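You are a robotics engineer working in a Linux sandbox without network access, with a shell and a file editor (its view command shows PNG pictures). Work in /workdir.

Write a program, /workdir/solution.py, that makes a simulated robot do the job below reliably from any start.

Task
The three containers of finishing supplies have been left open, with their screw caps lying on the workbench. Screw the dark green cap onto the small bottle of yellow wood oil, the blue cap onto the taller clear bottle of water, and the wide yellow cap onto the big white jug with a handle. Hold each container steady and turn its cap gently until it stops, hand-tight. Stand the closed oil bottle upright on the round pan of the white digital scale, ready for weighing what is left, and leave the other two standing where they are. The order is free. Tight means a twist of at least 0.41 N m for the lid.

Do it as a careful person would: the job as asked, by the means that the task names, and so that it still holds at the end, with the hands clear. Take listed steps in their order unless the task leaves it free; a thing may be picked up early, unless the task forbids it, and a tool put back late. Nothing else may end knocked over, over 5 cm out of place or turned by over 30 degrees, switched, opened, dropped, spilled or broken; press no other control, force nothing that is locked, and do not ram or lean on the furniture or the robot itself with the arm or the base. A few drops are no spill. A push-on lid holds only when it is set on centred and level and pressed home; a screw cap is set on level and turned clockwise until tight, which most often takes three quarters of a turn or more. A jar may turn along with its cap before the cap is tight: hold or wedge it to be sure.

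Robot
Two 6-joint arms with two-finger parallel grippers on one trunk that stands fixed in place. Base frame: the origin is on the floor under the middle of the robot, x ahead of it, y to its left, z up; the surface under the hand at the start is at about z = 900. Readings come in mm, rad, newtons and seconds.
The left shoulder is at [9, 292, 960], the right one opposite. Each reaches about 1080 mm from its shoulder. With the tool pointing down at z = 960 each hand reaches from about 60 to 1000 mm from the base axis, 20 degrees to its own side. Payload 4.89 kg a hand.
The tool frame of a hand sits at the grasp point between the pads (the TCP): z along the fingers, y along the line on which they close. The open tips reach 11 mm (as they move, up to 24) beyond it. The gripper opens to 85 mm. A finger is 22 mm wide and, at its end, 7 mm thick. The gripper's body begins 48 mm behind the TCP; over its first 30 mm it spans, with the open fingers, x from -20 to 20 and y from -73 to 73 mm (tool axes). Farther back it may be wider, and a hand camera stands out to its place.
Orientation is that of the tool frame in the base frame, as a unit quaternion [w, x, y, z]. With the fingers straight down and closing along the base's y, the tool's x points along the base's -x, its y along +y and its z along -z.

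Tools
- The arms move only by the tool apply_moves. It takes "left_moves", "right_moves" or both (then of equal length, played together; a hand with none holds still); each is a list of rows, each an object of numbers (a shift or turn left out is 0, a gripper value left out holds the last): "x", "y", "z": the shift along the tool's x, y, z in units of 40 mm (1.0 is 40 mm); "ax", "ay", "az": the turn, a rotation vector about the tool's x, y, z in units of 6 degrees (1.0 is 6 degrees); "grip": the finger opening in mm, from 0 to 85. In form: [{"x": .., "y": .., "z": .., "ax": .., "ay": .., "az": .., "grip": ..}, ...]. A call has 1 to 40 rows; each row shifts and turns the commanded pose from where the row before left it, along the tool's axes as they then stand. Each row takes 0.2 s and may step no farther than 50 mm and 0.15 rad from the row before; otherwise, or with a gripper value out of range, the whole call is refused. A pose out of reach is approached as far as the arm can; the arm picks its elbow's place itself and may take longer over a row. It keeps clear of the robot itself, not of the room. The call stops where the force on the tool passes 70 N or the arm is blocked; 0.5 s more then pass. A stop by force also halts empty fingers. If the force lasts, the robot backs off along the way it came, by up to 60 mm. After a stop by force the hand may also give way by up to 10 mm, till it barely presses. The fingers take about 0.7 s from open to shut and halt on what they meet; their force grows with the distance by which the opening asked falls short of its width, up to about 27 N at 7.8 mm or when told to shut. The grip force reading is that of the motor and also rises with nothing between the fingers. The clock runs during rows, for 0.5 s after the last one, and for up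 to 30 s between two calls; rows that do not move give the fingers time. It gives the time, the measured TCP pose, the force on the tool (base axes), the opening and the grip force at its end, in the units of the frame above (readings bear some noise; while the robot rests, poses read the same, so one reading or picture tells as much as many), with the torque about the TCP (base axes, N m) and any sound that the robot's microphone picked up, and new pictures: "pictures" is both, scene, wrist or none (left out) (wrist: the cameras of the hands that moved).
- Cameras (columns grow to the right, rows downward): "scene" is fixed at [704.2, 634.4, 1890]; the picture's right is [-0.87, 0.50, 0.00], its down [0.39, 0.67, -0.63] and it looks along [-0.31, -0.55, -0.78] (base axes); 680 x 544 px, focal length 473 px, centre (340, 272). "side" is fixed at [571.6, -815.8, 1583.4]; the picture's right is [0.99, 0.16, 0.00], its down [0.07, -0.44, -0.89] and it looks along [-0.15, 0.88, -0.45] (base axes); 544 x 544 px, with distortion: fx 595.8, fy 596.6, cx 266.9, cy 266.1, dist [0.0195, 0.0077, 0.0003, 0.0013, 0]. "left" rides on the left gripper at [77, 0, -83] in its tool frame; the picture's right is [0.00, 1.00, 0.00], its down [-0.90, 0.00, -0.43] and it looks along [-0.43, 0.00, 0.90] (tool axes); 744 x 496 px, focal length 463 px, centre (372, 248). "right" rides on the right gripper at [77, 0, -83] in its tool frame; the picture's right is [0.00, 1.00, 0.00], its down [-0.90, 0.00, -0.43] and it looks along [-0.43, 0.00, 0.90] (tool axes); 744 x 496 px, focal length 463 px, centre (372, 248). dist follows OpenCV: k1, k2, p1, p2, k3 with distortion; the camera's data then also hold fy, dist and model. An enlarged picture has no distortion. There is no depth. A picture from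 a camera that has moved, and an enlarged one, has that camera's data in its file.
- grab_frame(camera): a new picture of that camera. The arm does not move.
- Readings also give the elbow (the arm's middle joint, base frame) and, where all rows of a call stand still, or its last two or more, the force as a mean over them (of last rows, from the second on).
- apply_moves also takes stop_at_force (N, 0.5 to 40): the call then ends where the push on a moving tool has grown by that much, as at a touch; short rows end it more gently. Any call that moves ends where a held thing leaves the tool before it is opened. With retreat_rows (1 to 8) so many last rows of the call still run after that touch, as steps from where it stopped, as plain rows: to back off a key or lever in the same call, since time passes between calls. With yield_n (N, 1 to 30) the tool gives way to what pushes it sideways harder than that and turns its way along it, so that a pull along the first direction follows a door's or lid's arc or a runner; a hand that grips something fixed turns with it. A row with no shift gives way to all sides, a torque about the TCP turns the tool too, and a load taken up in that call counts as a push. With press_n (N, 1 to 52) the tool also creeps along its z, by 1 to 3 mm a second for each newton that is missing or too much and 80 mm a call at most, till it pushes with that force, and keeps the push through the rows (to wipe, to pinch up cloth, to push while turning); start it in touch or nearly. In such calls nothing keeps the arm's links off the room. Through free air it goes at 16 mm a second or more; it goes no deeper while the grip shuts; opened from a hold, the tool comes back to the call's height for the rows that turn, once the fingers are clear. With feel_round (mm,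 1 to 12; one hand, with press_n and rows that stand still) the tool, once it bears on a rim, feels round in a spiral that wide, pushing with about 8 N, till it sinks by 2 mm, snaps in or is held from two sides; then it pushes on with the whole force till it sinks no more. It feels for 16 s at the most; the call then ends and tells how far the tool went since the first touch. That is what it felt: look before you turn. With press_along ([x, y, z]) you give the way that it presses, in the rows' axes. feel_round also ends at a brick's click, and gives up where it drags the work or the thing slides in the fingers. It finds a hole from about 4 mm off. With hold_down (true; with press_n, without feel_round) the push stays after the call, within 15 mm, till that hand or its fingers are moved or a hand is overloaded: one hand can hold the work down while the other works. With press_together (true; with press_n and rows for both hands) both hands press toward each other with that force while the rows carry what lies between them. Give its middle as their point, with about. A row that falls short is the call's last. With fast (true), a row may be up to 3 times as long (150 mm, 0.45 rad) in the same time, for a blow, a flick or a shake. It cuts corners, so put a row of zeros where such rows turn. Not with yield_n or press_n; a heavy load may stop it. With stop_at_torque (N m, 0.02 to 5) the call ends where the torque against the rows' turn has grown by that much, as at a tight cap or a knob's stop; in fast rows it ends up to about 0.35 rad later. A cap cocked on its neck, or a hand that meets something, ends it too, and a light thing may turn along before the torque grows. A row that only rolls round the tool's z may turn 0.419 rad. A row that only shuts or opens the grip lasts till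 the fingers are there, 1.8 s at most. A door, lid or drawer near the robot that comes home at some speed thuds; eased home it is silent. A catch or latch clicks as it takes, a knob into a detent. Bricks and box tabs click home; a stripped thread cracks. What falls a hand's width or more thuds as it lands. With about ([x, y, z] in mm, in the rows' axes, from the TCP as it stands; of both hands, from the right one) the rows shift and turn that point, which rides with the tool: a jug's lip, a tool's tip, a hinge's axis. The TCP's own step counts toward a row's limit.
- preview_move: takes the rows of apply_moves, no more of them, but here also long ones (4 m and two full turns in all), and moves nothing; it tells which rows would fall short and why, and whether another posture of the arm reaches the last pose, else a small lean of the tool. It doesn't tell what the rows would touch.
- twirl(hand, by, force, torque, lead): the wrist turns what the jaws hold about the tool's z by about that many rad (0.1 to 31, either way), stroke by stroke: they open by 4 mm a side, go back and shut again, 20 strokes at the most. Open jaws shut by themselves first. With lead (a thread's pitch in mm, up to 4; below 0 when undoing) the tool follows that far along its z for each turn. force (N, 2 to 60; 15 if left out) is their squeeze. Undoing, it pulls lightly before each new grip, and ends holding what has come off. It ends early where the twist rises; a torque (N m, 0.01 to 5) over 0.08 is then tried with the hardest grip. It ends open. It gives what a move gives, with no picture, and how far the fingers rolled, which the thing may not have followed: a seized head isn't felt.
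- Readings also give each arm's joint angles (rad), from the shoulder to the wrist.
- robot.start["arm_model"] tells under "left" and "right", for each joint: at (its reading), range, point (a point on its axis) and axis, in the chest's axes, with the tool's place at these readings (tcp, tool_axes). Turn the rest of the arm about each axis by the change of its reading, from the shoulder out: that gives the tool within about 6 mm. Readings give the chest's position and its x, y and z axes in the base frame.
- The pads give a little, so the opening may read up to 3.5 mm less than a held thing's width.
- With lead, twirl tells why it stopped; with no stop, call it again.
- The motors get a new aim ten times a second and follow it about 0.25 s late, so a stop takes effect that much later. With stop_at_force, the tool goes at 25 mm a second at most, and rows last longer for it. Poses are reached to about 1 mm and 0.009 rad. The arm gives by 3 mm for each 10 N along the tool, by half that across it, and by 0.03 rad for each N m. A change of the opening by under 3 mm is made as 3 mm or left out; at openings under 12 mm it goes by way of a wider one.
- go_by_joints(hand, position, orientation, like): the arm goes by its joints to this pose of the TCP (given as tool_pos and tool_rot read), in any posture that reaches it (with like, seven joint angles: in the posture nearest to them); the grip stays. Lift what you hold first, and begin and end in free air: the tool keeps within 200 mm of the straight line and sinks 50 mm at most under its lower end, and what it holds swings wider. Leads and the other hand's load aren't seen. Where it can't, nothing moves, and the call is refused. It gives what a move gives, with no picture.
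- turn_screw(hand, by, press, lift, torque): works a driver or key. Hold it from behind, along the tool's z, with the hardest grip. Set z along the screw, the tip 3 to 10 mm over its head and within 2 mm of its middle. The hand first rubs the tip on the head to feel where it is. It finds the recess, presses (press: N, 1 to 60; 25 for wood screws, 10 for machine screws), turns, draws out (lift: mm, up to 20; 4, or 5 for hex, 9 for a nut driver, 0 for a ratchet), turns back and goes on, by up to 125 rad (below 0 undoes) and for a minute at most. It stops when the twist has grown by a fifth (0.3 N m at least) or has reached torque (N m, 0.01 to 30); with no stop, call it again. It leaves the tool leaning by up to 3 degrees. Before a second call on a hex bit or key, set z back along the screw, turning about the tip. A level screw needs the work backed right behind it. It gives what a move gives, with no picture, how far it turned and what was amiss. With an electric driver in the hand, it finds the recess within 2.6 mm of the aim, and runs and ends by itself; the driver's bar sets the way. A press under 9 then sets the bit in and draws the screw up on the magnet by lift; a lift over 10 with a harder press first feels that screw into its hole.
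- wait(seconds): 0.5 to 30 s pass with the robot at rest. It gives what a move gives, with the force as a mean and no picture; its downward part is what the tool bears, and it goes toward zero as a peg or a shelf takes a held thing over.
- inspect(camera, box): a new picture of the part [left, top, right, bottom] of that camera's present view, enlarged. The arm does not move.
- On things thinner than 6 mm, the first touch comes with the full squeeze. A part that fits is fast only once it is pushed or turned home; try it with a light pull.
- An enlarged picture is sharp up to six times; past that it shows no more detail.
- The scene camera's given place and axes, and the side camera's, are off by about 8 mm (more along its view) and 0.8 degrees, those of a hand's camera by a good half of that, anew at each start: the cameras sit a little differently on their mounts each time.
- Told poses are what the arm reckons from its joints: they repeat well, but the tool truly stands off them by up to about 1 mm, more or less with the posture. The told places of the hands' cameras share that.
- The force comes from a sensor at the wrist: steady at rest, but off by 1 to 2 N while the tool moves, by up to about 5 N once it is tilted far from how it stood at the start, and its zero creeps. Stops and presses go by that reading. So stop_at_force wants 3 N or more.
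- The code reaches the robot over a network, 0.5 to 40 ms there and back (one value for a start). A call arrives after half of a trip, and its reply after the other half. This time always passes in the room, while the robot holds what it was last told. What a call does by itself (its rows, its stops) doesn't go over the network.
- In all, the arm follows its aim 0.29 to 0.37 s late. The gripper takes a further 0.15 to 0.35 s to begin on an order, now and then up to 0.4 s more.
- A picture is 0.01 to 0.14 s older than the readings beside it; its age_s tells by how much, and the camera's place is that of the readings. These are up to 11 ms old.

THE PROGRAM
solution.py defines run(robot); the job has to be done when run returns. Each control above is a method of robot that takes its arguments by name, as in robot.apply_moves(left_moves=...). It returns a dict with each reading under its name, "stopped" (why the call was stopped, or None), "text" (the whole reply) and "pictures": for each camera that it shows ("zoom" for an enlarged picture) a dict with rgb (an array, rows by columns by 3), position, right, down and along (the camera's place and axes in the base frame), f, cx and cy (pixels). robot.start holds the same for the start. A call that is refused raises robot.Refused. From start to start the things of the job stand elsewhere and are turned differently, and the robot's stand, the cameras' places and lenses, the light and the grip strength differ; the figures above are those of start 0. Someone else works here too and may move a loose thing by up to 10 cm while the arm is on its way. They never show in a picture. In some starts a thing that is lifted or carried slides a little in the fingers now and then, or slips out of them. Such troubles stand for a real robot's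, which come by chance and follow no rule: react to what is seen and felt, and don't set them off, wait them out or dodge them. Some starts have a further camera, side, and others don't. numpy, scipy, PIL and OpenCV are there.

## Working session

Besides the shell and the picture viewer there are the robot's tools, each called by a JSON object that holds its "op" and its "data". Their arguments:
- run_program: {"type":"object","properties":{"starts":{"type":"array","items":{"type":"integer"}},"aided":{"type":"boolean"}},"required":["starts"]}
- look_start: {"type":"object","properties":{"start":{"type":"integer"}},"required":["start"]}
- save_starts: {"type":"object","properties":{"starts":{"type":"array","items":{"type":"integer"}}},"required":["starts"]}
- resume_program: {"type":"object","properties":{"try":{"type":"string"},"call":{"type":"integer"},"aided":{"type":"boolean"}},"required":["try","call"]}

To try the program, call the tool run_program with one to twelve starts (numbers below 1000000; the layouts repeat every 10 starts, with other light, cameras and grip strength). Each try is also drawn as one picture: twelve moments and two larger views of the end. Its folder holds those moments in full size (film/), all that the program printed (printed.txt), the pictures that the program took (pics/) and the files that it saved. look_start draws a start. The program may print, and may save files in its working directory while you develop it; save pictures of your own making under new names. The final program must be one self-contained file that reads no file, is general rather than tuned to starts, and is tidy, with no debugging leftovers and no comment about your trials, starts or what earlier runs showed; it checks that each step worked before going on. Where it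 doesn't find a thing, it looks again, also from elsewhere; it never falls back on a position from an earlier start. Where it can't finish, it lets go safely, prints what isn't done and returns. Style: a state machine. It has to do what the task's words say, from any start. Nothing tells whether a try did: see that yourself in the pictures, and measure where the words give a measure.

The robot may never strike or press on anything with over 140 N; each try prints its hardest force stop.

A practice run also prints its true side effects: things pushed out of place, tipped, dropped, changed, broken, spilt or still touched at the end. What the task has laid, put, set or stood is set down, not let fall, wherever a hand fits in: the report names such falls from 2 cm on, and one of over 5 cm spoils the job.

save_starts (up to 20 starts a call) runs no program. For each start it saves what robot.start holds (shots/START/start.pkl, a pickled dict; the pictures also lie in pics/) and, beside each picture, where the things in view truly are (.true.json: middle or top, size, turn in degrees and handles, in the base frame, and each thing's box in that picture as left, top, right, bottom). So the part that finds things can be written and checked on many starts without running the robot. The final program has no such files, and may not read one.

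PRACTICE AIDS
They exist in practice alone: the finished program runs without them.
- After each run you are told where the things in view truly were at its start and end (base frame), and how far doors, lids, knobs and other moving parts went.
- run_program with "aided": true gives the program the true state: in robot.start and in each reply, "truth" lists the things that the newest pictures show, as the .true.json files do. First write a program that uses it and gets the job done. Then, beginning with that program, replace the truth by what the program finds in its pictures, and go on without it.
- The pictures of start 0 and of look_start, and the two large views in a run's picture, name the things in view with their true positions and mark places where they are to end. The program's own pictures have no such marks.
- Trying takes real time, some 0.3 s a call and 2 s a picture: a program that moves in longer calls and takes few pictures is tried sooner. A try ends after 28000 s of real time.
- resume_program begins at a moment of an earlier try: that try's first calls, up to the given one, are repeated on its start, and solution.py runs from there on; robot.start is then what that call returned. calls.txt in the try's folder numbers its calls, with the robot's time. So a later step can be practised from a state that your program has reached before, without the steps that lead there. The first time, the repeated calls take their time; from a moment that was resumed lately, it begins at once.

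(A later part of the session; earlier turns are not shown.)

{"op": "run_program", "data": {"starts": [50,51,52,53,54,55], "aided": true}}

```text
start 50: the program ran to its end; ended at 2450 s after 1417 calls; force stops 0; side effects: none; picture: runs/017_start50/film.png
truly, at the start (base frame, mm): bottle of wood oil middle [439.0, 78.0, 974.0], turned 128.0 degrees; bottle of clean water middle [426.0, -52.0, 994.0], turned -126.0 degrees; deionised water jug middle [477.0, -200.0, 1034.0], turned 176.0 degrees; scale pan top [782.0, 291.0, 937.0], turned -90.0 degrees; lid middle [300.0, -200.0, 911.0], turned -90.0 degrees
truly, at the end (base frame, mm): bottle of wood oil middle [442.0, 75.0, 974.0], turned 130.0 degrees; bottle of clean water middle [426.0, -52.0, 994.0], turned -126.0 degrees; deionised water jug middle [477.0, -200.0, 1034.0], turned 176.0 degrees; scale pan top [782.0, 291.0, 937.0], turned -90.0 degrees
truly, parts that move: blue scale tare button slides from 0 (shut) to 2 (open) mm: -0 at the start, -0 to -0 on the way, -0 at the end; pink scale power button slides from 0 (shut) to 2 (open) mm: -0 at the start, -0 to -0 on the way, -0 at the end
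dropped dark green cap from [ 360.  180. 1007.]
Setback in steady_container: test drop
Setback in set_cap: the dark green cap does not go over the neck
Setback in set_cap: the dark green cap does not go over the neck
Setback in set_cap: the dark green cap does not go over the neck
Setback in set_cap: the dark green cap does not go over the neck
Not done: the dark green cap is not tight on the oil bottle.
Not done: the blue cap is not tight on the water bottle.
Not done: the yellow cap is not tight on the jug.
Not done: the oil bottle does not stand on the scale's pan.
cpu 189 s, real 2870 s, 140 pictures, 1277 moves, clock 2450

start 51: the program ran to its end; ended at 1178 s after 736 calls; force stops 2, the hardest at 325 N; side effects: oil/cap was dropped, not set down; water/cap was dropped, not set down; picture: runs/017_start51/film.png
truly, at the start (base frame, mm): bottle of wood oil middle [353.0, 191.0, 974.0], turned 97.0 degrees; bottle of clean water middle [475.0, 116.0, 994.0], turned 102.0 degrees; deionised water jug middle [508.0, -83.0, 1034.0], turned -149.0 degrees; scale pan top [831.0, 342.0, 937.0], turned -90.0 degrees; lid middle [350.0, -150.0, 911.0], turned -90.0 degrees; lid middle [350.0, 100.0, 908.0], turned -90.0 degrees
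truly, at the end (base frame, mm): bottle of wood oil middle [834.0, 341.0, 1012.0], turned -38.0 degrees; bottle of clean water middle [511.0, 84.0, 994.0], turned 67.0 degrees; deionised water jug middle [508.0, -83.0, 1034.0], turned -151.0 degrees; scale pan top [833.0, 342.0, 937.0], turned -90.0 degrees; lid middle [508.0, -83.0, 1160.0], turned 10.0 degrees; lid middle [511.0, 84.0, 1083.0], turned -50.0 degrees
truly, parts that move: blue scale tare button slides from 0 (shut) to 2 (open) mm: -0 at the start, -0 to -0 on the way, -0 at the end; pink scale power button slides from 0 (shut) to 2 (open) mm: -0 at the start, -0 to -0 on the way, -0 at the end
dropped dark green cap from [ 370.  -30. 1084.]
Setback in steady_container: test drop
The dark green cap is on the oil bottle, at 0.59 N m.
dropped blue cap from [ 510.  270. 1095.]
Setback in steady_container: test drop
Setback in put_cap_down: the left arm did not get through: stopped in row 7 (left hand): the held thing left the tool; the commanded pose is now the measured one
Setback in fetch_cap: the right hand can't get a view of the blue cap
Setback in steady_container: the right arm did not get through: it fell short
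The blue cap is on the water bottle, at 0.59 N m.
Setback in steady_container: row 1 steps farther than a row can; nothing moved
The yellow cap is on the jug, at 0.93 N m.
Done: all three caps are tight and the oil bottle stands on the scale.
cpu 57 s, real 1676 s, 90 pictures, 645 moves, clock 1178

start 52: the program ran to its end; ended at 2069 s after 1121 calls; force stops 0; side effects: store water/cap was dropped, not set down; oil/cap was dropped, not set down; picture: runs/017_start52/film.png
truly, at the start (base frame, mm): bottle of wood oil middle [540.0, 230.0, 974.0], turned -98.0 degrees; bottle of clean water middle [668.0, 22.0, 994.0], turned 43.0 degrees; deionised water jug middle [663.0, -377.0, 1034.0], turned 51.0 degrees; scale pan top [832.0, 291.0, 937.0], turned -90.0 degrees; lid middle [380.0, 270.0, 908.0], turned -90.0 degrees; lid middle [350.0, 50.0, 908.0], turned -90.0 degrees
truly, at the end (base frame, mm): bottle of wood oil middle [830.0, 294.0, 1012.0], turned 131.0 degrees; bottle of clean water middle [668.0, 21.0, 994.0], turned 46.0 degrees; deionised water jug middle [664.0, -377.0, 1034.0], turned 48.0 degrees; scale pan top [832.0, 291.0, 937.0], turned -90.0 degrees; lid middle [664.0, -377.0, 1160.0], turned -160.0 degrees
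truly, parts that move: blue scale tare button slides from 0 (shut) to 2 (open) mm: -0 at the start, -0 to -0 on the way, -0 at the end; pink scale power button slides from 0 (shut) to 2 (open) mm: -0 at the start, -0 to -0 on the way, -0 at the end
dropped dark green cap from [ 470. -196. 1058.]
Setback in steady_container: test drop
The dark green cap is on the oil bottle, at 0.64 N m.
dropped blue cap from [ 510.   84. 1058.]
Setback in steady_container: test drop
Setback in set_cap: the blue cap does not go over the neck
Setback in set_cap: the blue cap does not go over the neck
Setback in set_cap: the blue cap does not go over the neck
Setback in set_cap: the blue cap does not go over the neck
The blue cap is on the water bottle, at 0.68 N m.
dropped yellow cap from [ 490.  144. 1082.]
Setback in steady_container: test drop
Setback in tighten: the jug is not to be seen
The yellow cap is on the jug, at 0.98 N m.
Done: all three caps are tight and the oil bottle stands on the scale.
cpu 109 s, real 2566 s, 134 pictures, 987 moves, clock 2070

start 53: the program ran to its end; ended at 1493 s after 870 calls; force stops 0; side effects: store water/cap was dropped, not set down; oil/cap was dropped, not set down; picture: runs/017_start53/film.png
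truly, at the start (base frame, mm): bottle of wood oil middle [612.0, 231.0, 974.0], turned 119.0 degrees; bottle of clean water middle [399.0, 132.0, 994.0], turned -70.0 degrees; deionised water jug middle [521.0, -404.0, 1034.0], turned -168.0 degrees; scale pan top [881.0, 292.0, 937.0], turned -90.0 degrees
truly, at the end (base frame, mm): bottle of wood oil middle [881.0, 292.0, 1012.0], turned 91.0 degrees; bottle of clean water middle [400.0, 131.0, 994.0], turned -65.0 degrees; deionised water jug middle [521.0, -404.0, 1034.0], turned -169.0 degrees; scale pan top [881.0, 292.0, 937.0], turned -90.0 degrees; lid middle [521.0, -404.0, 1160.0], turned -111.0 degrees; lid middle [400.0, 131.0, 1083.0], turned -50.0 degrees
truly, parts that move: blue scale tare button slides from 0 (shut) to 2 (open) mm: -0 at the start, -0 to -0 on the way, -0 at the end; pink scale power button slides from 0 (shut) to 2 (open) mm: -0 at the start, -0 to -0 on the way, -0 at the end
dropped dark green cap from [ 558. -265. 1076.]
Setback in steady_container: test drop
The dark green cap is on the oil bottle, at 0.58 N m.
dropped blue cap from [ 498.   15. 1006.]
Setback in steady_container: test drop
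Setback in set_cap: the blue cap does not go over the neck
The blue cap is on the water bottle, at 0.78 N m.
dropped yellow cap from [ 498.   35. 1065.]
Setback in steady_container: test drop
Setback in fetch_cap: the yellow cap is not to be seen
The yellow cap is on the jug, at 1.08 N m.
Done: all three caps are tight and the oil bottle stands on the scale.
cpu 72 s, real 1998 s, 107 pictures, 763 moves, clock 1493

start 54: the program ran to its end; ended at 168 s after 129 calls; force stops 7, the hardest at 459 N; side effects: oil is still touched; pressed on bench with the arm or base; picture: runs/017_start54/film.png
truly, at the start (base frame, mm): bottle of wood oil middle [423.0, 120.0, 974.0], turned -78.0 degrees; bottle of clean water middle [504.0, -68.0, 994.0], turned -20.0 degrees; deionised water jug middle [467.0, -396.0, 1034.0], turned -104.0 degrees; scale pan top [832.0, 291.0, 937.0], turned -90.0 degrees; lid middle [350.0, 50.0, 908.0], turned -90.0 degrees; lid middle [350.0, -200.0, 911.0], turned -90.0 degrees; lid middle [380.0, 270.0, 908.0], turned -90.0 degrees
truly, at the end (base frame, mm): bottle of wood oil middle [564.0, 20.0, 974.0], turned -93.0 degrees; bottle of clean water middle [528.0, -92.0, 994.0], turned -32.0 degrees; deionised water jug middle [467.0, -396.0, 1034.0], turned -104.0 degrees; scale pan top [832.0, 291.0, 937.0], turned -90.0 degrees; crumpled red sweet wrapper middle [882.0, 184.0, 904.0], turned 25.0 degrees; blue scale tare button middle [701.0, 288.0, 929.0], slid to -0.0 (shut 0.0, open 2.0); white digital scale middle [791.0, 306.0, 919.0], turned -110.0 degrees; pink scale power button middle [710.0, 314.0, 929.0], slid to -0.0 (shut 0.0, open 2.0); green resin and wood plaque middle [830.0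, -174.0, 907.0], turned -90.0 degrees
truly, parts that move: blue scale tare button slides from 0 (shut) to 2 (open) mm: -0 at the start, -0 to -0 on the way, -0 at the end; pink scale power button slides from 0 (shut) to 2 (open) mm: -0 at the start, -0 to -0 on the way, -0 at the end
dropped dark green cap from [ 430.  224. 1042.]
Setback in steady_container: test drop
Setback in recover: the left arm did not get through: stopped in row 1 (right hand): the force on the tool passed its limit at 224 N (the readings are from after the stop); the commanded pose is now the measured one
Setback in recover: the right hand did not get through: it fell short
Setback in recover: the right hand did not get through: it fell short
Setback in recover: the right hand did not get through: it fell short
Setback in recover: the right hand did not get through: it fell short
Setback in recover: the right hand did not get through: it fell short
Setback in recover: the right hand did not get through: it fell short
Setback in recover: the right hand did not get through: it fell short
Setback in recover: the right hand did not get through: it fell short
Setback in recover: the right hand did not get through: it fell short
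Setback in recover: the right hand did not get through: it fell short
Setback in recover: the right hand did not get through: it fell short
Setback in recover: the right hand did not get through: it fell short
Setback in recover: the right hand did not get through: it fell short
Not done: the dark green cap is not tight on the oil bottle.
Not done: the blue cap is not tight on the water bottle.
Not done: the yellow cap is not tight on the jug.
Not done: the oil bottle does not stand on the scale's pan.
cpu 10 s, real 255 s, 20 pictures, 109 moves, clock 168

start 55: the program ran to its end; ended at 1226 s after 703 calls; force stops 0; side effects: none; picture: runs/017_start55/film.png
truly, at the start (base frame, mm): bottle of wood oil middle [614.0, 328.0, 974.0], turned -3.0 degrees; bottle of clean water middle [565.0, 103.0, 994.0], turned 38.0 degrees; deionised water jug middle [527.0, -344.0, 1034.0], turned -22.0 degrees; scale pan top [882.0, 341.0, 937.0], turned -90.0 degrees; lid middle [400.0, 100.0, 908.0], turned -90.0 degrees; lid middle [430.0, 320.0, 908.0], turned -90.0 degrees
truly, at the end (base frame, mm): bottle of wood oil middle [880.0, 342.0, 1012.0], turned -53.0 degrees; bottle of clean water middle [565.0, 103.0, 994.0], turned 38.0 degrees; deionised water jug middle [527.0, -344.0, 1034.0], turned -22.0 degrees; scale pan top [882.0, 341.0, 937.0], turned -90.0 degrees; lid middle [404.0, 358.0, 917.0], turned 75.0 degrees
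truly, parts that move: blue scale tare button slides from 0 (shut) to 2 (open) mm: -0 at the start, -0 to -0 on the way, -0 at the end; pink scale power button slides from 0 (shut) to 2 (open) mm: -0 at the start, -0 to -0 on the way, -0 at the end
dropped dark green cap from [ 520.  336. 1023.]
Setback in steady_container: test drop
The dark green cap is on the oil bottle, at 0.63 N m.
dropped blue cap from [ 420.  176. 1029.]
Setback in steady_container: test drop
Setback in fetch_cap: the fingers missed the blue cap
Not done: the blue cap is not tight on the water bottle.
Not done: the yellow cap is not tight on the jug.
cpu 101 s, real 1467 s, 95 pictures, 608 moves, clock 1226
```

```bash
cd /workdir/dev; ls; wc -l p*.py; cat build.sh; cat dbg.py; cat drop.py
```

```text
bak1
build.sh
capedge.py
captune.py
d5.py
dbg.py
drop.py
e1.py
e2.py
e3.py
e4.py
e5.py
e6.py
e7.py
e8.py
edit.py
ev.py
fp.py
inh.py
jn.py
jn2.py
jn3.py
jn4.py
jn5.py
kin.py
logs.py
mock.py
mont.py
ortho.py
p1_model.py
p2_plan.py
p3_truth.py
p3a_view.py
p3b_find.py
p3c_eyes.py
p4_hands.py
p5_job.py
reg.py
ring.py
show.py
sil.py
slide.py
t1.py
t2.py
t3.py
t4.py
t5.py
t6.py
t7.py
t8.py
t9.py
tmp
tplan.py
tplan2.py
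trk.py
vlib.py
why.py
xlib.py
  257 p1_model.py
  422 p2_plan.py
   19 p3_truth.py
  108 p3a_view.py
  171 p3b_find.py
   74 p3c_eyes.py
  105 p4_hands.py
  467 p5_job.py
 1623 total
#!/bin/sh
cd /workdir/dev; cat p1_model.py p2_plan.py p3a_view.py p3b_find.py p3c_eyes.py p4_hands.py p5_job.py "$@" > ../solution.py; python -m py_compile ../solution.py && wc -l ../solution.py


# ---- development only
import pickle, sys, time
_LOG = []
_grab = Hands.grab_frame
def _grab_logged(self, hand):
    p = _grab(self, hand)
    f = sys._getframe(1); names = []
    while f and len(names) < 5:
        names.append(f.f_code.co_name); f = f.f_back
    job = _JOB[0]
    ok, png = cv2.imencode('.png', p['rgb'][:, :, ::-1])
    _LOG.append(dict({k: v for k, v in p.items() if k != 'rgb'}, png=png, hand=hand, pose=self.pose(hand), width=self.opening(hand),
                     clock=self.reading['clock'], truth=self.reading.get('truth'), where=names,
                     container=job.container and job.container.name, closed=[c.closed for c in job.containers], twist=[c.twist for c in job.containers], lies=[(c.cap.lie, c.cap.fallen) for c in job.containers],
                     belief={t.name: (None if t.xy is None else t.xy.copy(), t.yaw, t.foot) for t in job.things}))
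    return p
Hands.grab_frame = _grab_logged
_play = Hands.play
_TR = []
def _play_logged(self, hand, rows, **o):
    r = _play(self, hand, rows, **o)
    f = sys._getframe(1); names = []
    while f and f.f_code.co_name != 'run':
        names.append(f.f_code.co_name); f = f.f_back
    l = self.reading
    _TR.append(f"{l['clock']:.1f} {hand[0]} {'<'.join(n for n in names if n not in ('follow','toward'))} n{len(rows)} p{l[hand+'_tool_pos']} q6 {l[hand+'_joint angles'][6]} F{l[hand+'_wrist_force']} T{l[hand+'_torque'][2]} w{l[hand+'_grip_width']}/{l[hand+'_gripper_force']} {(r or '')[:120]} {l.get('sound') or l.get('sounds') or l.get('heard') or ''}")
    extra = [k for k in l if k.split('_')[0] not in ('left', 'right') and k not in ('stopped', 'text', 'clock', 'chest position', 'chest axes', 'truth', 'pictures') and 'joints allow' not in k]
    if extra: _TR[-1] += ' ' + str({k: l[k] for k in extra})
    return r
Hands.play = _play_logged
_JOB = []
_update = Job.update
def _update_logged(self, thing, view, close=False):
    r = _update(self, thing, view, close)
    if _LOG:
        _LOG[-1].setdefault('found', {})[thing.name] = None if r is None else (thing.xy.copy(), thing.yaw, getattr(thing, 'lie', 0))
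        _LOG[-1].setdefault('marks', {})[thing.name] = (tuple(vars(thing.mark()).values()), thing.foot)
        _LOG[-1]['mount'] = self.eyes.mounts[view.hand].copy(); _LOG[-1]['wood'] = self.eyes.wood[view.hand].copy()
    return r
Job.update = _update_logged
MAX_SETBACKS = 8
def run(robot):
    job = Job(robot); _JOB[:] = [job]; _LOG.clear(); _TR.clear()
    t = time.process_time(); t0 = time.time(); _START = robot.start
    try:
        job.run()
    finally:
        print('cpu %.0f s, real %.0f s, %d pictures, %d moves, clock %.0f' % (time.process_time() - t, time.time() - t0, len(_LOG), len(_TR), job.hands.reading['clock']))
        pickle.dump(_LOG, open('log.pkl', 'wb')); open('trace.txt', 'w').write('\n'.join(_TR) + '\n')

# ---- development only: let each cap fall once
_steady = Job.steady_container
def _steady_drop(self):
    done = self.__dict__.setdefault('_dropped', set())
    if self.cap_held and self.container.name not in done:
        done.add(self.container.name)
        rng = np.random.default_rng(int(self.hands.reading['clock'] * 1000)); hand = self.pick.hand
        for _ in range(500):
            pos = np.array([*self.planner.places(20)[rng.integers(len(self.planner.places(20)))], BENCH + rng.uniform(90, 200)])
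            pose = pos, aimed(rng.uniform(-3.1, 3.1), np.radians(rng.uniform(-15, 35)), rng.random() < 0.5)
            if self.planner.along(hand, [pose, raised(pose, 100)], **self.hands.context(hand)) > 30 and \
               self.planner.gaps(np.array([[*pos[:2], BENCH + 10]]), 0, self.planner.blocks(self.things))[0] > 50:
                break
        self.hands.travel(hand, pose); self.hands.grip(hand, 70); self.hands.play(hand, [{}] * 5)
        print('dropped', self.container.cap.name, 'from', pose[0].round())
        raise Setback('test drop')
    return _steady(self)
_steady_drop.__name__ = 'steady_container'
Job.steady_container = _steady_drop
MAX_SETBACKS = 12
```

```bash
cd /workdir/dev; cat p1_model.py p2_plan.py
```

```text
"""Screw the caps onto the oil bottle, the water bottle and the jug, then stand the oil on the scale.

One hand holds a container while the other sets its cap on and turns it to its stop.
Things are found in the hand cameras' pictures, and every move is checked against a model
of both arms and of what stands on the bench. Lengths are in mm, in the base frame.
"""
import functools
import heapq
import itertools
from dataclasses import dataclass, replace

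import cv2
import numpy as np
from scipy.optimize import least_squares
from scipy.spatial.distance import cdist
from scipy.spatial.transform import Rotation

HANDS = ("left", "right")
UP = np.array([0.0, 0.0, 1.0])
BENCH = 900.0
OPEN = 85.0
THREAD = 3.3      # how far a cap sinks as it is screwed down
CAP_GRASP = 25.5  # height of the TCP over the rim of a cap that it holds
TOP_UP, ON_SIDE, TOP_DOWN = range(3)  # how a cap lies, in quarter turns from the right way up


class Setback(Exception):
    """A step did not work out; the job goes on from a safe state."""


# ---------------------------------------------------------------- the things of the job

@dataclass
class Mark:
    """A level circle by which a thing is seen: a thin ring, or the top of a solid with a wall of that depth."""
    colour: str
    radius: float
    height: float
    wall: float = None


@dataclass(eq=False)
class Thing:
    """Something on the bench. Each block is (offset along it, half length, half width, rounding, top)."""
    name: str
    radius: float
    height: float
    blocks: tuple
    top: Mark
    xy: np.ndarray = None
    foot: float = BENCH
    yaw: float = 0.0

    def mark(self):
        return self.top

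    def shape(self):
        return self.blocks

    def at(self, height):
        return np.array([*self.xy, self.foot + height])

    def spot(self, along, across, height):
        return self.at(height) + turn(self.yaw) @ [along, across, 0.0]


@dataclass(eq=False)
class Cap(Thing):
    depth: float = 0.0       # how far it sinks over the neck before the thread takes
    stop_twist: float = 0.0  # a twist (N m) that only the thread's end stop gives
    fallen: bool = False     # whether it has ever slipped out, and so may lie any way up
    lie: int = TOP_UP        # on its side, its top faces toward yaw

    def shape(self):
        return ((0, self.height / 2, self.radius, 0, 2 * self.radius),) if self.lie == ON_SIDE else self.blocks

    def middle(self, lie):
        """The height of its middle over the bench when it lies this way."""
        return self.radius if lie == ON_SIDE else self.height / 2


@dataclass(eq=False)
class Container(Thing):
    cap: Cap = None
    handle: float = 0.0      # from the neck to the upright bar of a handle
    grip_heights: tuple = ()
    twist: float = 0.0       # what its cap has been tightened to (N m)
    closed: bool = False

    def mark(self):
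        seat = self.height - self.cap.depth - (THREAD if self.twist else 0.0)
        return replace(self.cap.top, height=seat + self.cap.top.height) if self.closed else self.top


def round_blocks(*steps):
    return tuple((0.0, 0.0, 0.0, radius, top) for radius, top in steps)


def make_things():
    """The oil bottle, the water bottle, the jug and the scale, not yet located."""
    green = Cap("dark green cap", 17, 16, round_blocks((17, 16)), Mark("green", 16.6, 15.5, 15.5), depth=9.5, stop_twist=0.58)
    blue = Cap("blue cap", 17, 16, round_blocks((17, 16)), Mark("blue", 16.6, 15.5, 15.5), depth=9.5, stop_twist=0.58)
    yellow = Cap("yellow cap", 24, 22, round_blocks((24, 22)), Mark("yellow", 22.8, 20.5, 20.5), depth=16, stop_twist=0.92)
    oil = Container("oil bottle", 30, 148, round_blocks((30, 104), (25, 116), (17, 152)),
                    Mark("green ring", 15.2, 131), cap=green, grip_heights=(58, 72))
    water = Container("water bottle", 37, 188, round_blocks((37, 138), (31, 149), (24, 160), (17, 192)),
                      Mark("blue ring", 15.2, 171), cap=blue, grip_heights=(85, 105))
    jug = Container("jug", 12, 268, ((-28, 42, 44, 15, 210), (-14, 38, 30, 15, 226), (0, 0, 0, 38, 246),
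                                     (0, 0, 0, 24, 272), (50, 20, 44, 15, 142), (48, 21, 0, 12, 232)),
                    Mark("dark", 21, 255, 10), cap=yellow, handle=69, grip_heights=(180,))
    scale = Thing("scale", 73, 37, round_blocks((165, 38)), Mark("white", 73, 37, 0))
    return oil, water, jug, scale


# ---------------------------------------------------------------- poses and the arms' model

def turn(yaw):
    cos, sin = np.cos(yaw), np.sin(yaw)
    return np.array([[cos, -sin, 0.0], [sin, cos, 0.0], [0.0, 0.0, 1.0]])


def wrapped(angle):
    return (angle + np.pi) % (2 * np.pi) - np.pi


def aimed(azimuth, dip, camera_up=False):
    """Tool axes with the fingers pointing toward azimuth, dipped below the level, closing level."""
    z = turn(azimuth) @ [np.cos(dip), 0.0, -np.sin(dip)]
    y = turn(azimuth) @ [0.0, -1.0 if camera_up else 1.0, 0.0]
    return np.column_stack([np.cross(y, z), y, z])


def downward(azimuth):
    """Tool axes with the fingers straight down and the camera looking toward azimuth."""
    return aimed(azimuth, np.pi / 2)


def other(hand):
    return HANDS[1 - HANDS.index(hand)]


@functools.lru_cache(maxsize=None)
def hand_spheres(opening):
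    """The gripper as rows of x, y, z, radius in the tool frame; the first PADS of them are its pads."""
    tip = np.interp(opening, [0, 34, 48, 60, 74, 85], [24, 23, 21.5, 19, 15, 11])
    half = opening / 2
    rows = [(x, side * (half + 6.5), tip - back, 7)
            for side in (-1, 1) for x in (-4.5, 4.5) for back in (6, 15, 25, 35)]
    for side, t in itertools.product((-1, 1), np.linspace(0, 1, 4)):
        outer = (1 - t) * np.array([half + 22, tip - 52]) + t * np.array([53 + 0.12 * opening, -63 - 0.3 * opening])
        inner = (1 - t) * np.array([half + 7, tip - 45]) + t * np.array([13, -80])
        rows += [(0, side * outer[0], outer[1], 14)] + [(x, side * inner[0], inner[1], 9) for x in (-11, 11)]
    rows += [(x, y, -60, 12) for x in (-8, 8) for y in (-15, 0, 15)]
    rows += [(0, -18, -84, 26), (0, 18, -84, 26), (0, 0, -118, 39), (0, 0, -145, 40)]
    rows += [(82, 0, -100, 22), (55, 0, -115, 10)]
    rows += [(-42, y, z, 15) for y in (-7, 7) for z in (-94, -114)]
    return np.array(rows, float)


PADS = 16
HAND = len(hand_spheres(OPEN))


class Arm:
    """Kinematics of one arm, elbow up and wrist unflipped; the left is the mirror image of the right."""
    UPPER, FORE, SIDEWAYS, WRIST, TOOL = 425.0, 392.0, 134.0, 100.0, 242.0
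    # Swinging outward any farther would bring the shoulder to the bench's edge.
    LOW = np.array([-0.36, -0.75, 0.30, -1.05, 0.33, -2.95])
    HIGH = np.array([1.60, 1.45, 2.70, 4.60, 2.80, 2.95])
    LEVERS = np.array([900.0, 900.0, 600.0, 350.0, 300.0, 110.0])

    def __init__(self, hand, start):
        self.mirror = np.array([1.0, -1.0 if hand == "left" else 1.0, 1.0])
        self.base = (np.array(start["chest position"]) + start["arm_model"][hand]["point"][0]) * self.mirror

    def links(self, joints):
        """For rows of joint angles: the TCPs, the tool axes and the links as (from, to, radius, count)."""
        swing, lift, elbow, pitch, bend, roll = np.atleast_2d(joints).T[:, :, None]
        ahead = np.cos(swing) * [1, 0, 0] + np.sin(swing) * [0, 1, 0]
        inward = np.cross(UP, ahead)
        upper = np.sin(lift) * ahead + np.cos(lift) * UP
        fore = np.sin(lift + elbow) * ahead + np.cos(lift + elbow) * UP
        link = np.cos(lift + elbow - pitch) * ahead - np.sin(lift + elbow - pitch) * UP
        z = np.cos(bend) * inward + np.sin(bend) * np.cross(inward, link)
        x = -np.cos(roll) * link - np.sin(roll) * np.cross(z, link)
        knee = self.base + self.UPPER * upper
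        wrist1 = knee + self.FORE * fore
        wrist2 = wrist1 + self.SIDEWAYS * inward
        wrist3 = wrist2 + self.WRIST * link
        links = [(wrist3 - 25 * z, wrist3 + 70 * z, 42, 4),
                 (wrist2 - 22 * link, wrist2 + 55 * link, 44, 3),
                 (wrist1, wrist1 + 90 * inward, 45, 4),
                 (knee + 7 * inward + 45 * fore, wrist1 + 7 * inward - 40 * fore, 44, 8),
                 (knee, knee + 160 * inward, 62, 4),
                 (self.base + 138 * inward + 110 * upper, knee + 138 * inward - 50 * upper, 54, 6)]
        axes = np.stack([x, np.cross(z, x), z], axis=2) * np.outer(self.mirror, self.mirror)
        return (wrist3 + self.TOOL * z) * self.mirror, axes, links

    def outreach(self, joints):
        """For rows of joint angles, how far the wrist is out from the shoulder's upright axis."""
        _, lift, elbow, pitch, _, _ = np.atleast_2d(joints).T
        return self.UPPER * np.sin(lift) + self.FORE * np.sin(lift + elbow) + self.WRIST * np.cos(lift + elbow - pitch)

    def spheres(self, joints, opening, load=()):
        """Centres (one set for each row of joints) and radii: the hand, 11 of the wrist, 18 of the arm, the load."""
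        tcp, axes, links = self.links(joints)
        carried = np.vstack([hand_spheres(opening), *load])
        placed = tcp[:, None] + carried[:, :3] @ axes.transpose(0, 2, 1)
        along = [np.linspace(a, b, count, axis=1) * self.mirror for a, b, _, count in links]
        radii = [np.full(count, radius) for _, _, radius, count in links]
        return (np.concatenate([placed[:, :HAND], *along, placed[:, HAND:]], axis=1),
                np.concatenate([carried[:HAND, 3], *radii, carried[HAND:, 3]]))

    def joints(self, position, axes):
        """The joint angles for a tool pose, or None where it is out of reach."""
        x, z = axes[:, 0] * self.mirror, axes[:, 2] * self.mirror
        wrist3 = position * self.mirror - self.TOOL * z - self.base
        distance = np.hypot(*wrist3[:2])
        if distance < 1.5 * self.SIDEWAYS:
            return None
        swing = np.arctan2(wrist3[1], wrist3[0]) - np.arcsin(self.SIDEWAYS / distance)
        ahead = np.array([np.cos(swing), np.sin(swing), 0.0])
        bend = np.arccos(np.clip(z[1] * ahead[0] - z[0] * ahead[1], -1, 1))
        slope = np.arctan2(-z @ ahead, -z[2])
        link = np.cos(slope) * ahead - np.sin(slope) * UP
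        wrist1 = wrist3 - self.WRIST * link
        out, up = wrist1 @ ahead, wrist1[2]
        cosine = (out ** 2 + up ** 2 - self.UPPER ** 2 - self.FORE ** 2) / (2 * self.UPPER * self.FORE)
        elbow = np.arccos(np.clip(cosine, -1, 1))
        lift = np.arctan2(out, up) - np.arctan2(self.FORE * np.sin(elbow), self.UPPER + self.FORE * np.cos(elbow))
        inward = np.array([-ahead[1], ahead[0], 0.0])
        across = np.cos(bend) * (-np.sin(slope) * ahead - np.cos(slope) * UP) - np.sin(bend) * inward
        roll = np.arctan2(-x @ across, -x @ link)
        joints = np.array([swing, lift, elbow, lift + elbow - slope, bend, roll])
        return joints if np.all((joints >= self.LOW) & (joints <= self.HIGH)) else None


def poses_between(start, end, count):
    """count poses on the straight way from one pose to another, both included."""
    twist = Rotation.from_matrix(start[1].T @ end[1]).as_rotvec()
    return [(start[0] + t * (end[0] - start[0]), start[1] @ Rotation.from_rotvec(t * twist).as_matrix())
            for t in np.linspace(0, 1, count)]


def separation(start, end):
    """Distance and angle between two poses."""
    return np.linalg.norm(end[0] - start[0]), Rotation.from_matrix(start[1].T @ end[1]).magnitude()


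def raised(pose, height):
    return pose[0] + height * UP, pose[1]


def backed(pose, distance):
    return pose[0] - distance * pose[1][:, 2], pose[1]


# ---------------------------------------------------------------- planning

ROOMY = 25.0  # clearance for travelling
SNUG = 4.0    # least clearance for slow, straight moves
WATCH_HEIGHT = 70.0
UPRIGHT, LEANING, TIPPING = (0,), (0, 15, 30, 45), (30, 45, 60)  # leans of the fingers on a cap, in degrees
CAMERA = np.array([77.0, 0.0, -83.0])
CAMERA_AXES = np.array([[0, 1, 0], [-0.9, 0, -0.43], [-0.43, 0, 0.9]]).T
ROLLS = np.radians(np.arange(-165, 166, 15))
MAST = np.array([(-90, 0, z, 40) for z in range(900, 1450, 50)] + [(-65, 0, 1510, 135)], float)


def comfort(room):
    """A score for a clearance: the first millimetres count most."""
    return 25 * (1 - np.exp(-room / 15))


def in_sight(pose, points, mark):
    """For each point, the chance that a mark there is seen: in the picture, past the fingers and not too aslant."""
    rays = points - pose[0] - pose[1] @ CAMERA
    right, down, depth = (rays @ pose[1] @ CAMERA_AXES).T
    margin = mark.radius + 8
    right, up, down = (np.abs(right) + margin) / depth, (margin - down) / depth, (down + margin) / depth
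    shown = (depth > 0) & (right < 0.78) & (up < 0.52) & (down < np.where(right < 0.3, 0.52, 0.2))
    return shown * np.interp(np.hypot(*rays.T[:2]) / -rays.T[2], (0.6, 1.2), (0.85, 0.2))


@dataclass
class Hold:
    """How a hand takes a container: it comes along its z from ready to pose, then grips or presses."""
    hand: str
    pose: tuple
    ready: tuple
    opening: float
    closed: float  # the opening while it holds; 0 for a press with shut fingers
    score: float


@dataclass
class Pick:
    """How a hand takes a cap. Its poses are given from the bench under the cap, as it is taken and as it is laid down."""
    hand: str
    azimuth: float
    taken: tuple
    laid: tuple
    lie: int  # how the cap then lies
    score: float


@dataclass
class Capping:
    """Which hand turns the cap, between which two angles of its wrist, and how the other holds."""
    hand: str
    first_roll: float
    last_roll: float
    hold: Hold
    score: float


class Planner:
    """Knows where the arms and the things are, and finds grips and ways between them."""

    def __init__(self, start, things, scale):
        self.arms = {hand: Arm(hand, start) for hand in HANDS}
        self.things = things
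        self.scale = scale
        self.used = []  # places where things have stood
        self.random = np.random.default_rng(0)
        self.whim = np.zeros(6)

    def vary(self, amount):
        """Takes a random liking for some postures, so that a plan that keeps failing gives way to another."""
        self.whim = self.random.normal(0, amount, 6)

    def rest(self, hand):
        return np.array([330.0, 330.0 if hand == "left" else -330.0, 1350.0]), downward(0.0)

    def blocks(self, things):
        """Rows of x, y, yaw, half length, half width, rounding and top."""
        return np.array([(*thing.spot(offset, 0, 0)[:2], thing.yaw, length, width, rounding, thing.foot + top)
                         for thing in things if thing.xy is not None
                         for offset, length, width, rounding, top in thing.shape()]).reshape(-1, 7)

    def back_of_bench(self):
        """The wall, and the strip before it to either side of the scale where odds and ends stand."""
        if self.scale.xy is None:
            return np.empty((0, 7))
        x, y = self.scale.xy
        return np.array([(x + 600, y, 0, 490, 3000, 0, 3000),
< truncated lines 347-441 >
...l = spent + cost[path[-1], node]
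                heapq.heappush(queue, (total + cost[node, 1], total, path + (node,)))
        return self.route(hand, start, goal, opening, 130, **context) if count < 130 else None

    def parked(self, hand):
        return self.arms[hand].spheres(self.arms[hand].joints(*self.rest(hand)), OPEN)

    def ease(self, hand, joints):
        """A score that is high for a posture near the resting one and well inside the joints' ranges."""
        slack = min(np.minimum(joints - Arm.LOW, Arm.HIGH - joints).min(), 0.25)
        return 30 * slack + joints @ self.whim - np.abs(joints - self.arms[hand].joints(*self.rest(hand))) @ [2, 1, 1, 2, 1, 1]

    def places(self, step):
        """Points of the bench between the places where the containers and caps have been found."""
        ends = zip(np.min(self.used, axis=0), np.max(self.used, axis=0))
        return np.array(list(itertools.product(*(np.arange(low, high + step, step) for low, high in ends))))

    def free_spot(self, hand, height, azimuths):
        """Downward poses, one for each azimuth, at a roomy place; None if there is none."""
        best = (-np.inf, None)
        for x, y in self.places(40):
            poses = [(np.array([x, y, BENCH + height]), downward(azimuth)) for azimuth in azimuths]
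            joints = [self.arms[hand].joints(*pose) for pose in poses]
            if all(q is not None for q in joints):
                room = self.clearance(hand, np.array(joints), OPEN, partner=self.parked(other(hand))).min()
                score = min(room, 50) + self.ease(hand, np.mean(joints, axis=0)) - 0.03 * x
                if room >= ROOMY and score > best[0]:
                    best = (score, poses)
        return best[1]

    def cap_place(self, cap, pick, near, **context):
        """Where to put a held cap down in the open, so that its next step can be taken: the hand's pose and the cap."""
        places = self.places(30)
        blocks = np.vstack([self.blocks(self.things), self.back_of_bench()])
        room = self.gaps(np.insert(places, 2, BENCH + 10, axis=1), 0, blocks)
        shared = [all(arm.joints(np.array([*xy, BENCH + CAP_GRASP]), downward(0)) is not None for arm in self.arms.values())
                  for xy in places]
        scores = np.minimum(room, 130) + 60 * np.array(shared) - 0.1 * np.linalg.norm(places - near, axis=1)
        scores += places @ self.whim[:2] / 20
        found = []
        for xy, swing in itertools.product(places[np.argsort(-scores)[:60]], np.radians((0, 45, -45, 90, -90, 135, -135, 180))):
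            pose = np.array([*xy, BENCH]) + turn(swing) @ pick.laid[0], turn(swing) @ pick.laid[1]
            if self.along(pick.hand, [raised(pose, 14), backed(raised(pose, 14), 80)], **context) >= 8:
                laid = replace(cap, xy=xy, yaw=pick.azimuth + swing + np.pi, lie=pick.lie)
                found.append((pose, laid))
                if laid.lie == TOP_UP or self.cap_pick(laid, HANDS, TIPPING):
                    return found[-1]
        return found[0] if found else None

    def cap_pick(self, cap, hands, leans):
        """The best way to take a cap off the bench with the fingers at one of these leans, or None.

        Tipping swings them over to the opposite lean, which turns the cap a quarter turn toward the right way up."""
        tipping = leans == TIPPING
        picks, lie = [], cap.lie - tipping
        azimuths = np.radians(range(0, 360, 15)) if cap.lie != ON_SIDE else [cap.yaw + np.pi]
        leans = np.union1d(leans, np.negative(leans)) if lie == cap.lie == ON_SIDE else leans
        for hand, lean, azimuth, camera_up in itertools.product(hands, np.radians(leans), azimuths, (False, True)):
            axes, laid_axes = (aimed(azimuth, np.pi / 2 - lean + swing, camera_up) for swing in (0, tipping * np.pi / 2))
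            flat_axes = laid_axes if cap.lie == ON_SIDE else axes
            pinch = (9.5 + 7 * abs(flat_axes[2, 0]) - cap.height / 2) * flat_axes[2] - [0, 0, 16]
            pinch = np.array([0, 0, -16]) if lie == cap.lie == ON_SIDE else pinch
            taken, laid = (cap.middle(cap.lie) * UP + axes @ pinch, axes), (cap.middle(lie) * UP + laid_axes @ pinch, laid_axes)
            pose = cap.at(0) + taken[0], axes
            room = self.along(hand, [pose, backed(pose, 80)], 2 * cap.radius + 18, touching=cap, partner=self.parked(other(hand)))
            if room >= SNUG and min(axes[2, 0], laid_axes[2, 0]) > -0.72:
                joints, aslant = self.arms[hand].joints(*pose), abs(np.arcsin(axes[2, 0]) - 0.5)
                score = comfort(room) + joints @ self.whim - 2 * abs(joints[5]) - 5 * abs(lean) - 15 * aslant
                picks.append(Pick(hand, azimuth, taken, laid, lie, score))
        return max(picks, key=lambda pick: pick.score, default=None)

    def grip_poses(self, container):
        """Side grips on a bottle's body or on the jug's handle."""
        for azimuth, dip, height, camera_up in itertools.product(
                np.radians(range(0, 360, 10)), np.radians((20, 28, 36)), container.grip_heights, (False, True)):
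            axes = aimed(azimuth, dip, camera_up)
            if not container.handle:
                short = max(0.0, container.radius + 4 - 48 * np.cos(dip) + 20 * np.sin(dip))
                if short < 11:
                    yield container.at(height) - short * (turn(azimuth) @ [1, 0, 0]), axes
            elif np.cos(azimuth - container.yaw) < -0.4:
                yield container.spot(container.handle, 0, height) - 8 * axes[:, 2], axes

    def press_poses(self, jug):
        """Poses that put the shut fingertips on the jug's sloping shoulder, opposite its handle."""
        for azimuth, dip, across, camera_up in itertools.product(
                np.radians(range(0, 360, 10)), np.radians((35, 45, 55)), (-18, 0, 18), (False, True)):
            axes = aimed(azimuth, dip, camera_up)
            if np.cos(azimuth - jug.yaw) > -0.6:
                yield jug.spot(-64, across, 227) - 22 * axes[:, 2], axes

    def holds(self, hand, container):
        """Ways for this hand to hold a container where it stands, the best first."""
        opening = 46.0 if container.handle else OPEN
        options = [(pose, raised(backed(pose, container.radius + 48), 0 if container.handle else 20), opening, 2 * container.radius)
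                   for pose in self.grip_poses(container)]
        if container.handle:
            options += [(pose, raised(backed(pose, 30), 25), 0.0, 0.0) for pose in self.press_poses(container)]
        found = []
        for pose, ready, opening, closed in options:
            joints = self.arms[hand].joints(*pose)
            if joints is None or self.clearance(hand, joints, opening, touching=container)[0] < SNUG:
                continue
            room = min(self.along(hand, [pose, ready], opening, touching=container),
                       self.along(hand, [ready, raised(ready, 60)], opening))
            if room >= SNUG:
                score = comfort(room) + self.ease(hand, joints) + (8 if closed else 0)
                found.append(Hold(hand, pose, ready, opening, closed, score))
        return sorted(found, key=lambda hold: -hold.score)

    def over_neck(self, hand, container, roll, height=0.0):
        """The pose that holds the cap this high over its seat, with the wrist at this angle; None out of reach."""
        position = container.at(container.height - container.cap.depth + CAP_GRASP + height)
        joints = next((q for q in (self.arms[hand].joints(position, downward(a)) for a in (0, 1)) if q is not None), None)
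        if joints is None:
            return None
        return position, self.arms[hand].links([*joints[:5], roll])[1][0]

    def capping(self, container, hands=HANDS):
        """The best way to hold this container and turn its cap, or None."""
        plans = []
        for hand in hands:
            if self.over_neck(hand, container, 0.0, WATCH_HEIGHT) is None:
                continue
            opening = 2 * container.cap.radius + 12
            joints = np.array([self.arms[hand].joints(*self.over_neck(hand, container, roll)) for roll in ROLLS])
            alone = self.clearance(hand, joints, opening, touching=container)
            spheres = self.arms[hand].spheres(joints, opening)
            for hold in self.holds(other(hand), container)[:60]:
                holder = self.arms[hold.hand]
                room = np.minimum(alone, self.apart(spheres, holder.spheres(holder.joints(*hold.pose), hold.closed)) - 4)
                for steps in (4, 6, 8):
                    for first in range(len(ROLLS) - steps):
                        least = room[first:first + steps + 1].min()
                        ends = ROLLS[[first, first + steps]]
                        if least >= SNUG:
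                            score = hold.score + comfort(least) + steps / 2 - abs(ends.mean() - self.whim[5] / 4)
                            plans.append(Capping(hand, *(ends[::-1] if hand == "left" else ends), hold, score))
        return max(plans, key=lambda plan: plan.score, default=None)

    def viewpoint(self, hand, thing, opening, load=(), partner=None):
        """A pose from which the hand's camera has a close and open view of a thing, or None."""
        best, target = (-np.inf, None), thing.at(thing.mark().height)
        blocks = self.blocks(t for t in self.things if t is not thing)
        stations = ((-25, 95), (-25, 130), (0, 170)) if load else ((0, 95), (20, 130), (60, 170), (120, 220), (170, 290))
        for (back, height), azimuth in itertools.product(stations, np.radians(range(0, 360, 15))):
            pose = target + turn(azimuth) @ [-back, 0, height], downward(azimuth)
            joints = self.arms[hand].joints(*pose)
            if joints is None:
                continue
            room = self.clearance(hand, joints, opening, load, partner)[0]
            ray = np.linspace(target, pose[0] + pose[1] @ CAMERA, 14)[None, 1:], np.linspace(thing.radius, 5, 13)
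            sight = min(self.gaps(*ray, blocks).min(), self.apart(ray, partner)[0])
            sight += 30 * (in_sight(pose, target, thing.mark()) - 0.85)
            score = min(room, ROOMY + 5) + 2 * min(sight, 8) - 0.08 * (back + height) + self.ease(hand, joints)
            if room >= 15 and score > best[0]:
                best = (score, pose)
        return best[1]

    def carry_way(self, hold, bottle, partner):
        """Upright poses that take a held bottle low over the bench, up beside the scale and over its pan."""
        axes, foot = hold.pose[1], bottle.at(0)
        load = [(*(axes.T @ (bottle.at(height) - hold.pose[0])), bottle.radius + 3) for height in range(30, 150, 25)]
        over = self.scale.at(self.scale.height + 12)
        toward = np.arctan2(*(foot - over)[1::-1])
        ways = []
        for swing, side, detour in itertools.product(np.radians((0, -25, 25, -50, 50, -90, 90, -130, 130)),
                                                     (0, 0.5, -0.5, 1.0, -1.0), (0, 90, -90, 170, -170)):
            beside = over + turn(toward + side) @ [215, 0, 0]
            middle = (foot + beside) / 2 + turn(toward) @ [0, detour, 0]
            low = bottle.foot + 16
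            stops = [(foot[:2], low, 0), (middle[:2], low, 0.5), (beside[:2], low, 1),
                     (beside[:2], over[2], 1), (over[:2], over[2], 1)]
            poses = [(np.array([*xy, z]) + turn(t * swing) @ (hold.pose[0] - foot), turn(t * swing) @ axes)
                     for xy, z, t in stops]
            end = raised(poses[-1], -12)
            room = self.along(hold.hand, [end, backed(end, 90)], OPEN, partner=partner, touching=bottle)
            if room >= SNUG:
                room = min(room, self.along(hold.hand, poses, hold.closed, load=load, partner=partner, touching=bottle))
            if room >= SNUG:
                ease = self.ease(hold.hand, self.arms[hold.hand].joints(*end))
                ways.append((comfort(room) + ease - 2 * abs(swing) - 2 * abs(side) - 0.02 * abs(detour), poses))
                if len(ways) >= 6:
                    break
        return max(ways, key=lambda way: way[0], default=None)

    def carrying(self, bottle):
        """The best side grip, with the camera over the cap, for taking the bottle to the scale; or None."""
        plans = []
        for hand in HANDS:
            if np.linalg.norm(self.scale.xy - (self.arms[hand].base * self.arms[hand].mirror)[:2]) > 1020:
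                continue
            watching = [hold for hold in self.holds(hand, bottle) if hold.pose[1][2, 0] > 0 and hold.pose[1][2, 2] < -0.4]
            for hold in watching[:30]:
                way = self.carry_way(hold, bottle, self.parked(other(hand)))
                if way is not None:
                    plans.append((hold.score + way[0], hold))
                if len(plans) >= 4:
                    break
        return max(plans, key=lambda plan: plan[0], default=(0, None))[1]


class Search:
    """Keeps track of where the wanted things may still be, and picks the lookouts that are likeliest to show them."""

    def __init__(self, planner, things):
        spots = np.array(list(itertools.product(range(200, 950, 40), range(-600, 601, 40))), float)
        self.spots, self.chances = {}, {}
        for thing in things:
            places, chances = spots, 1 / (1 + ((np.abs(spots - [480, 0]) / [250, 400]) ** 4).sum(axis=1))
            if thing.xy is not None:
                chances = np.append(0.03 * chances + np.exp(-np.linalg.norm(spots - thing.xy, axis=1) / 70), 150)
                places = np.vstack([spots, thing.xy])
            self.spots[thing] = np.insert(places, 2, thing.foot + thing.mark().height, axis=1)
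            self.chances[thing] = chances
        self.lookouts = []
        for hand, x, y, azimuth in itertools.product(HANDS, (330, 420, 520, 590, 650), (130, 230, 330, 410), (0, -60, 60)):
            pose = np.array([x, y if hand == "left" else -y, 1350.0]), downward(np.radians(azimuth))
            if planner.along(hand, [pose], OPEN, partner=planner.parked(other(hand))) >= ROOMY:
                self.lookouts.append((hand, pose, {t: in_sight(pose, self.spots[t], t.mark()) for t in things}))

    def wanted(self):
        return list(self.chances)

    def found(self, things):
        for thing in things:
            del self.chances[thing]

    def next_lookout(self, poses):
        def worth(lookout):
            hand, pose, sights = lookout
            distance, angle = separation(poses[hand], pose)
            gain = sum(chances @ sights[thing] / chances.sum() for thing, chances in self.chances.items())
            return gain / (1 + 0.2 * (distance > 20) + distance / 1500 + angle / 4)

        hand, pose, sights = self.lookouts.pop(int(np.argmax([worth(lookout) for lookout in self.lookouts])))
        for thing in self.chances:
            self.chances[thing] *= 1 - sights[thing]
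        return hand, pose
```

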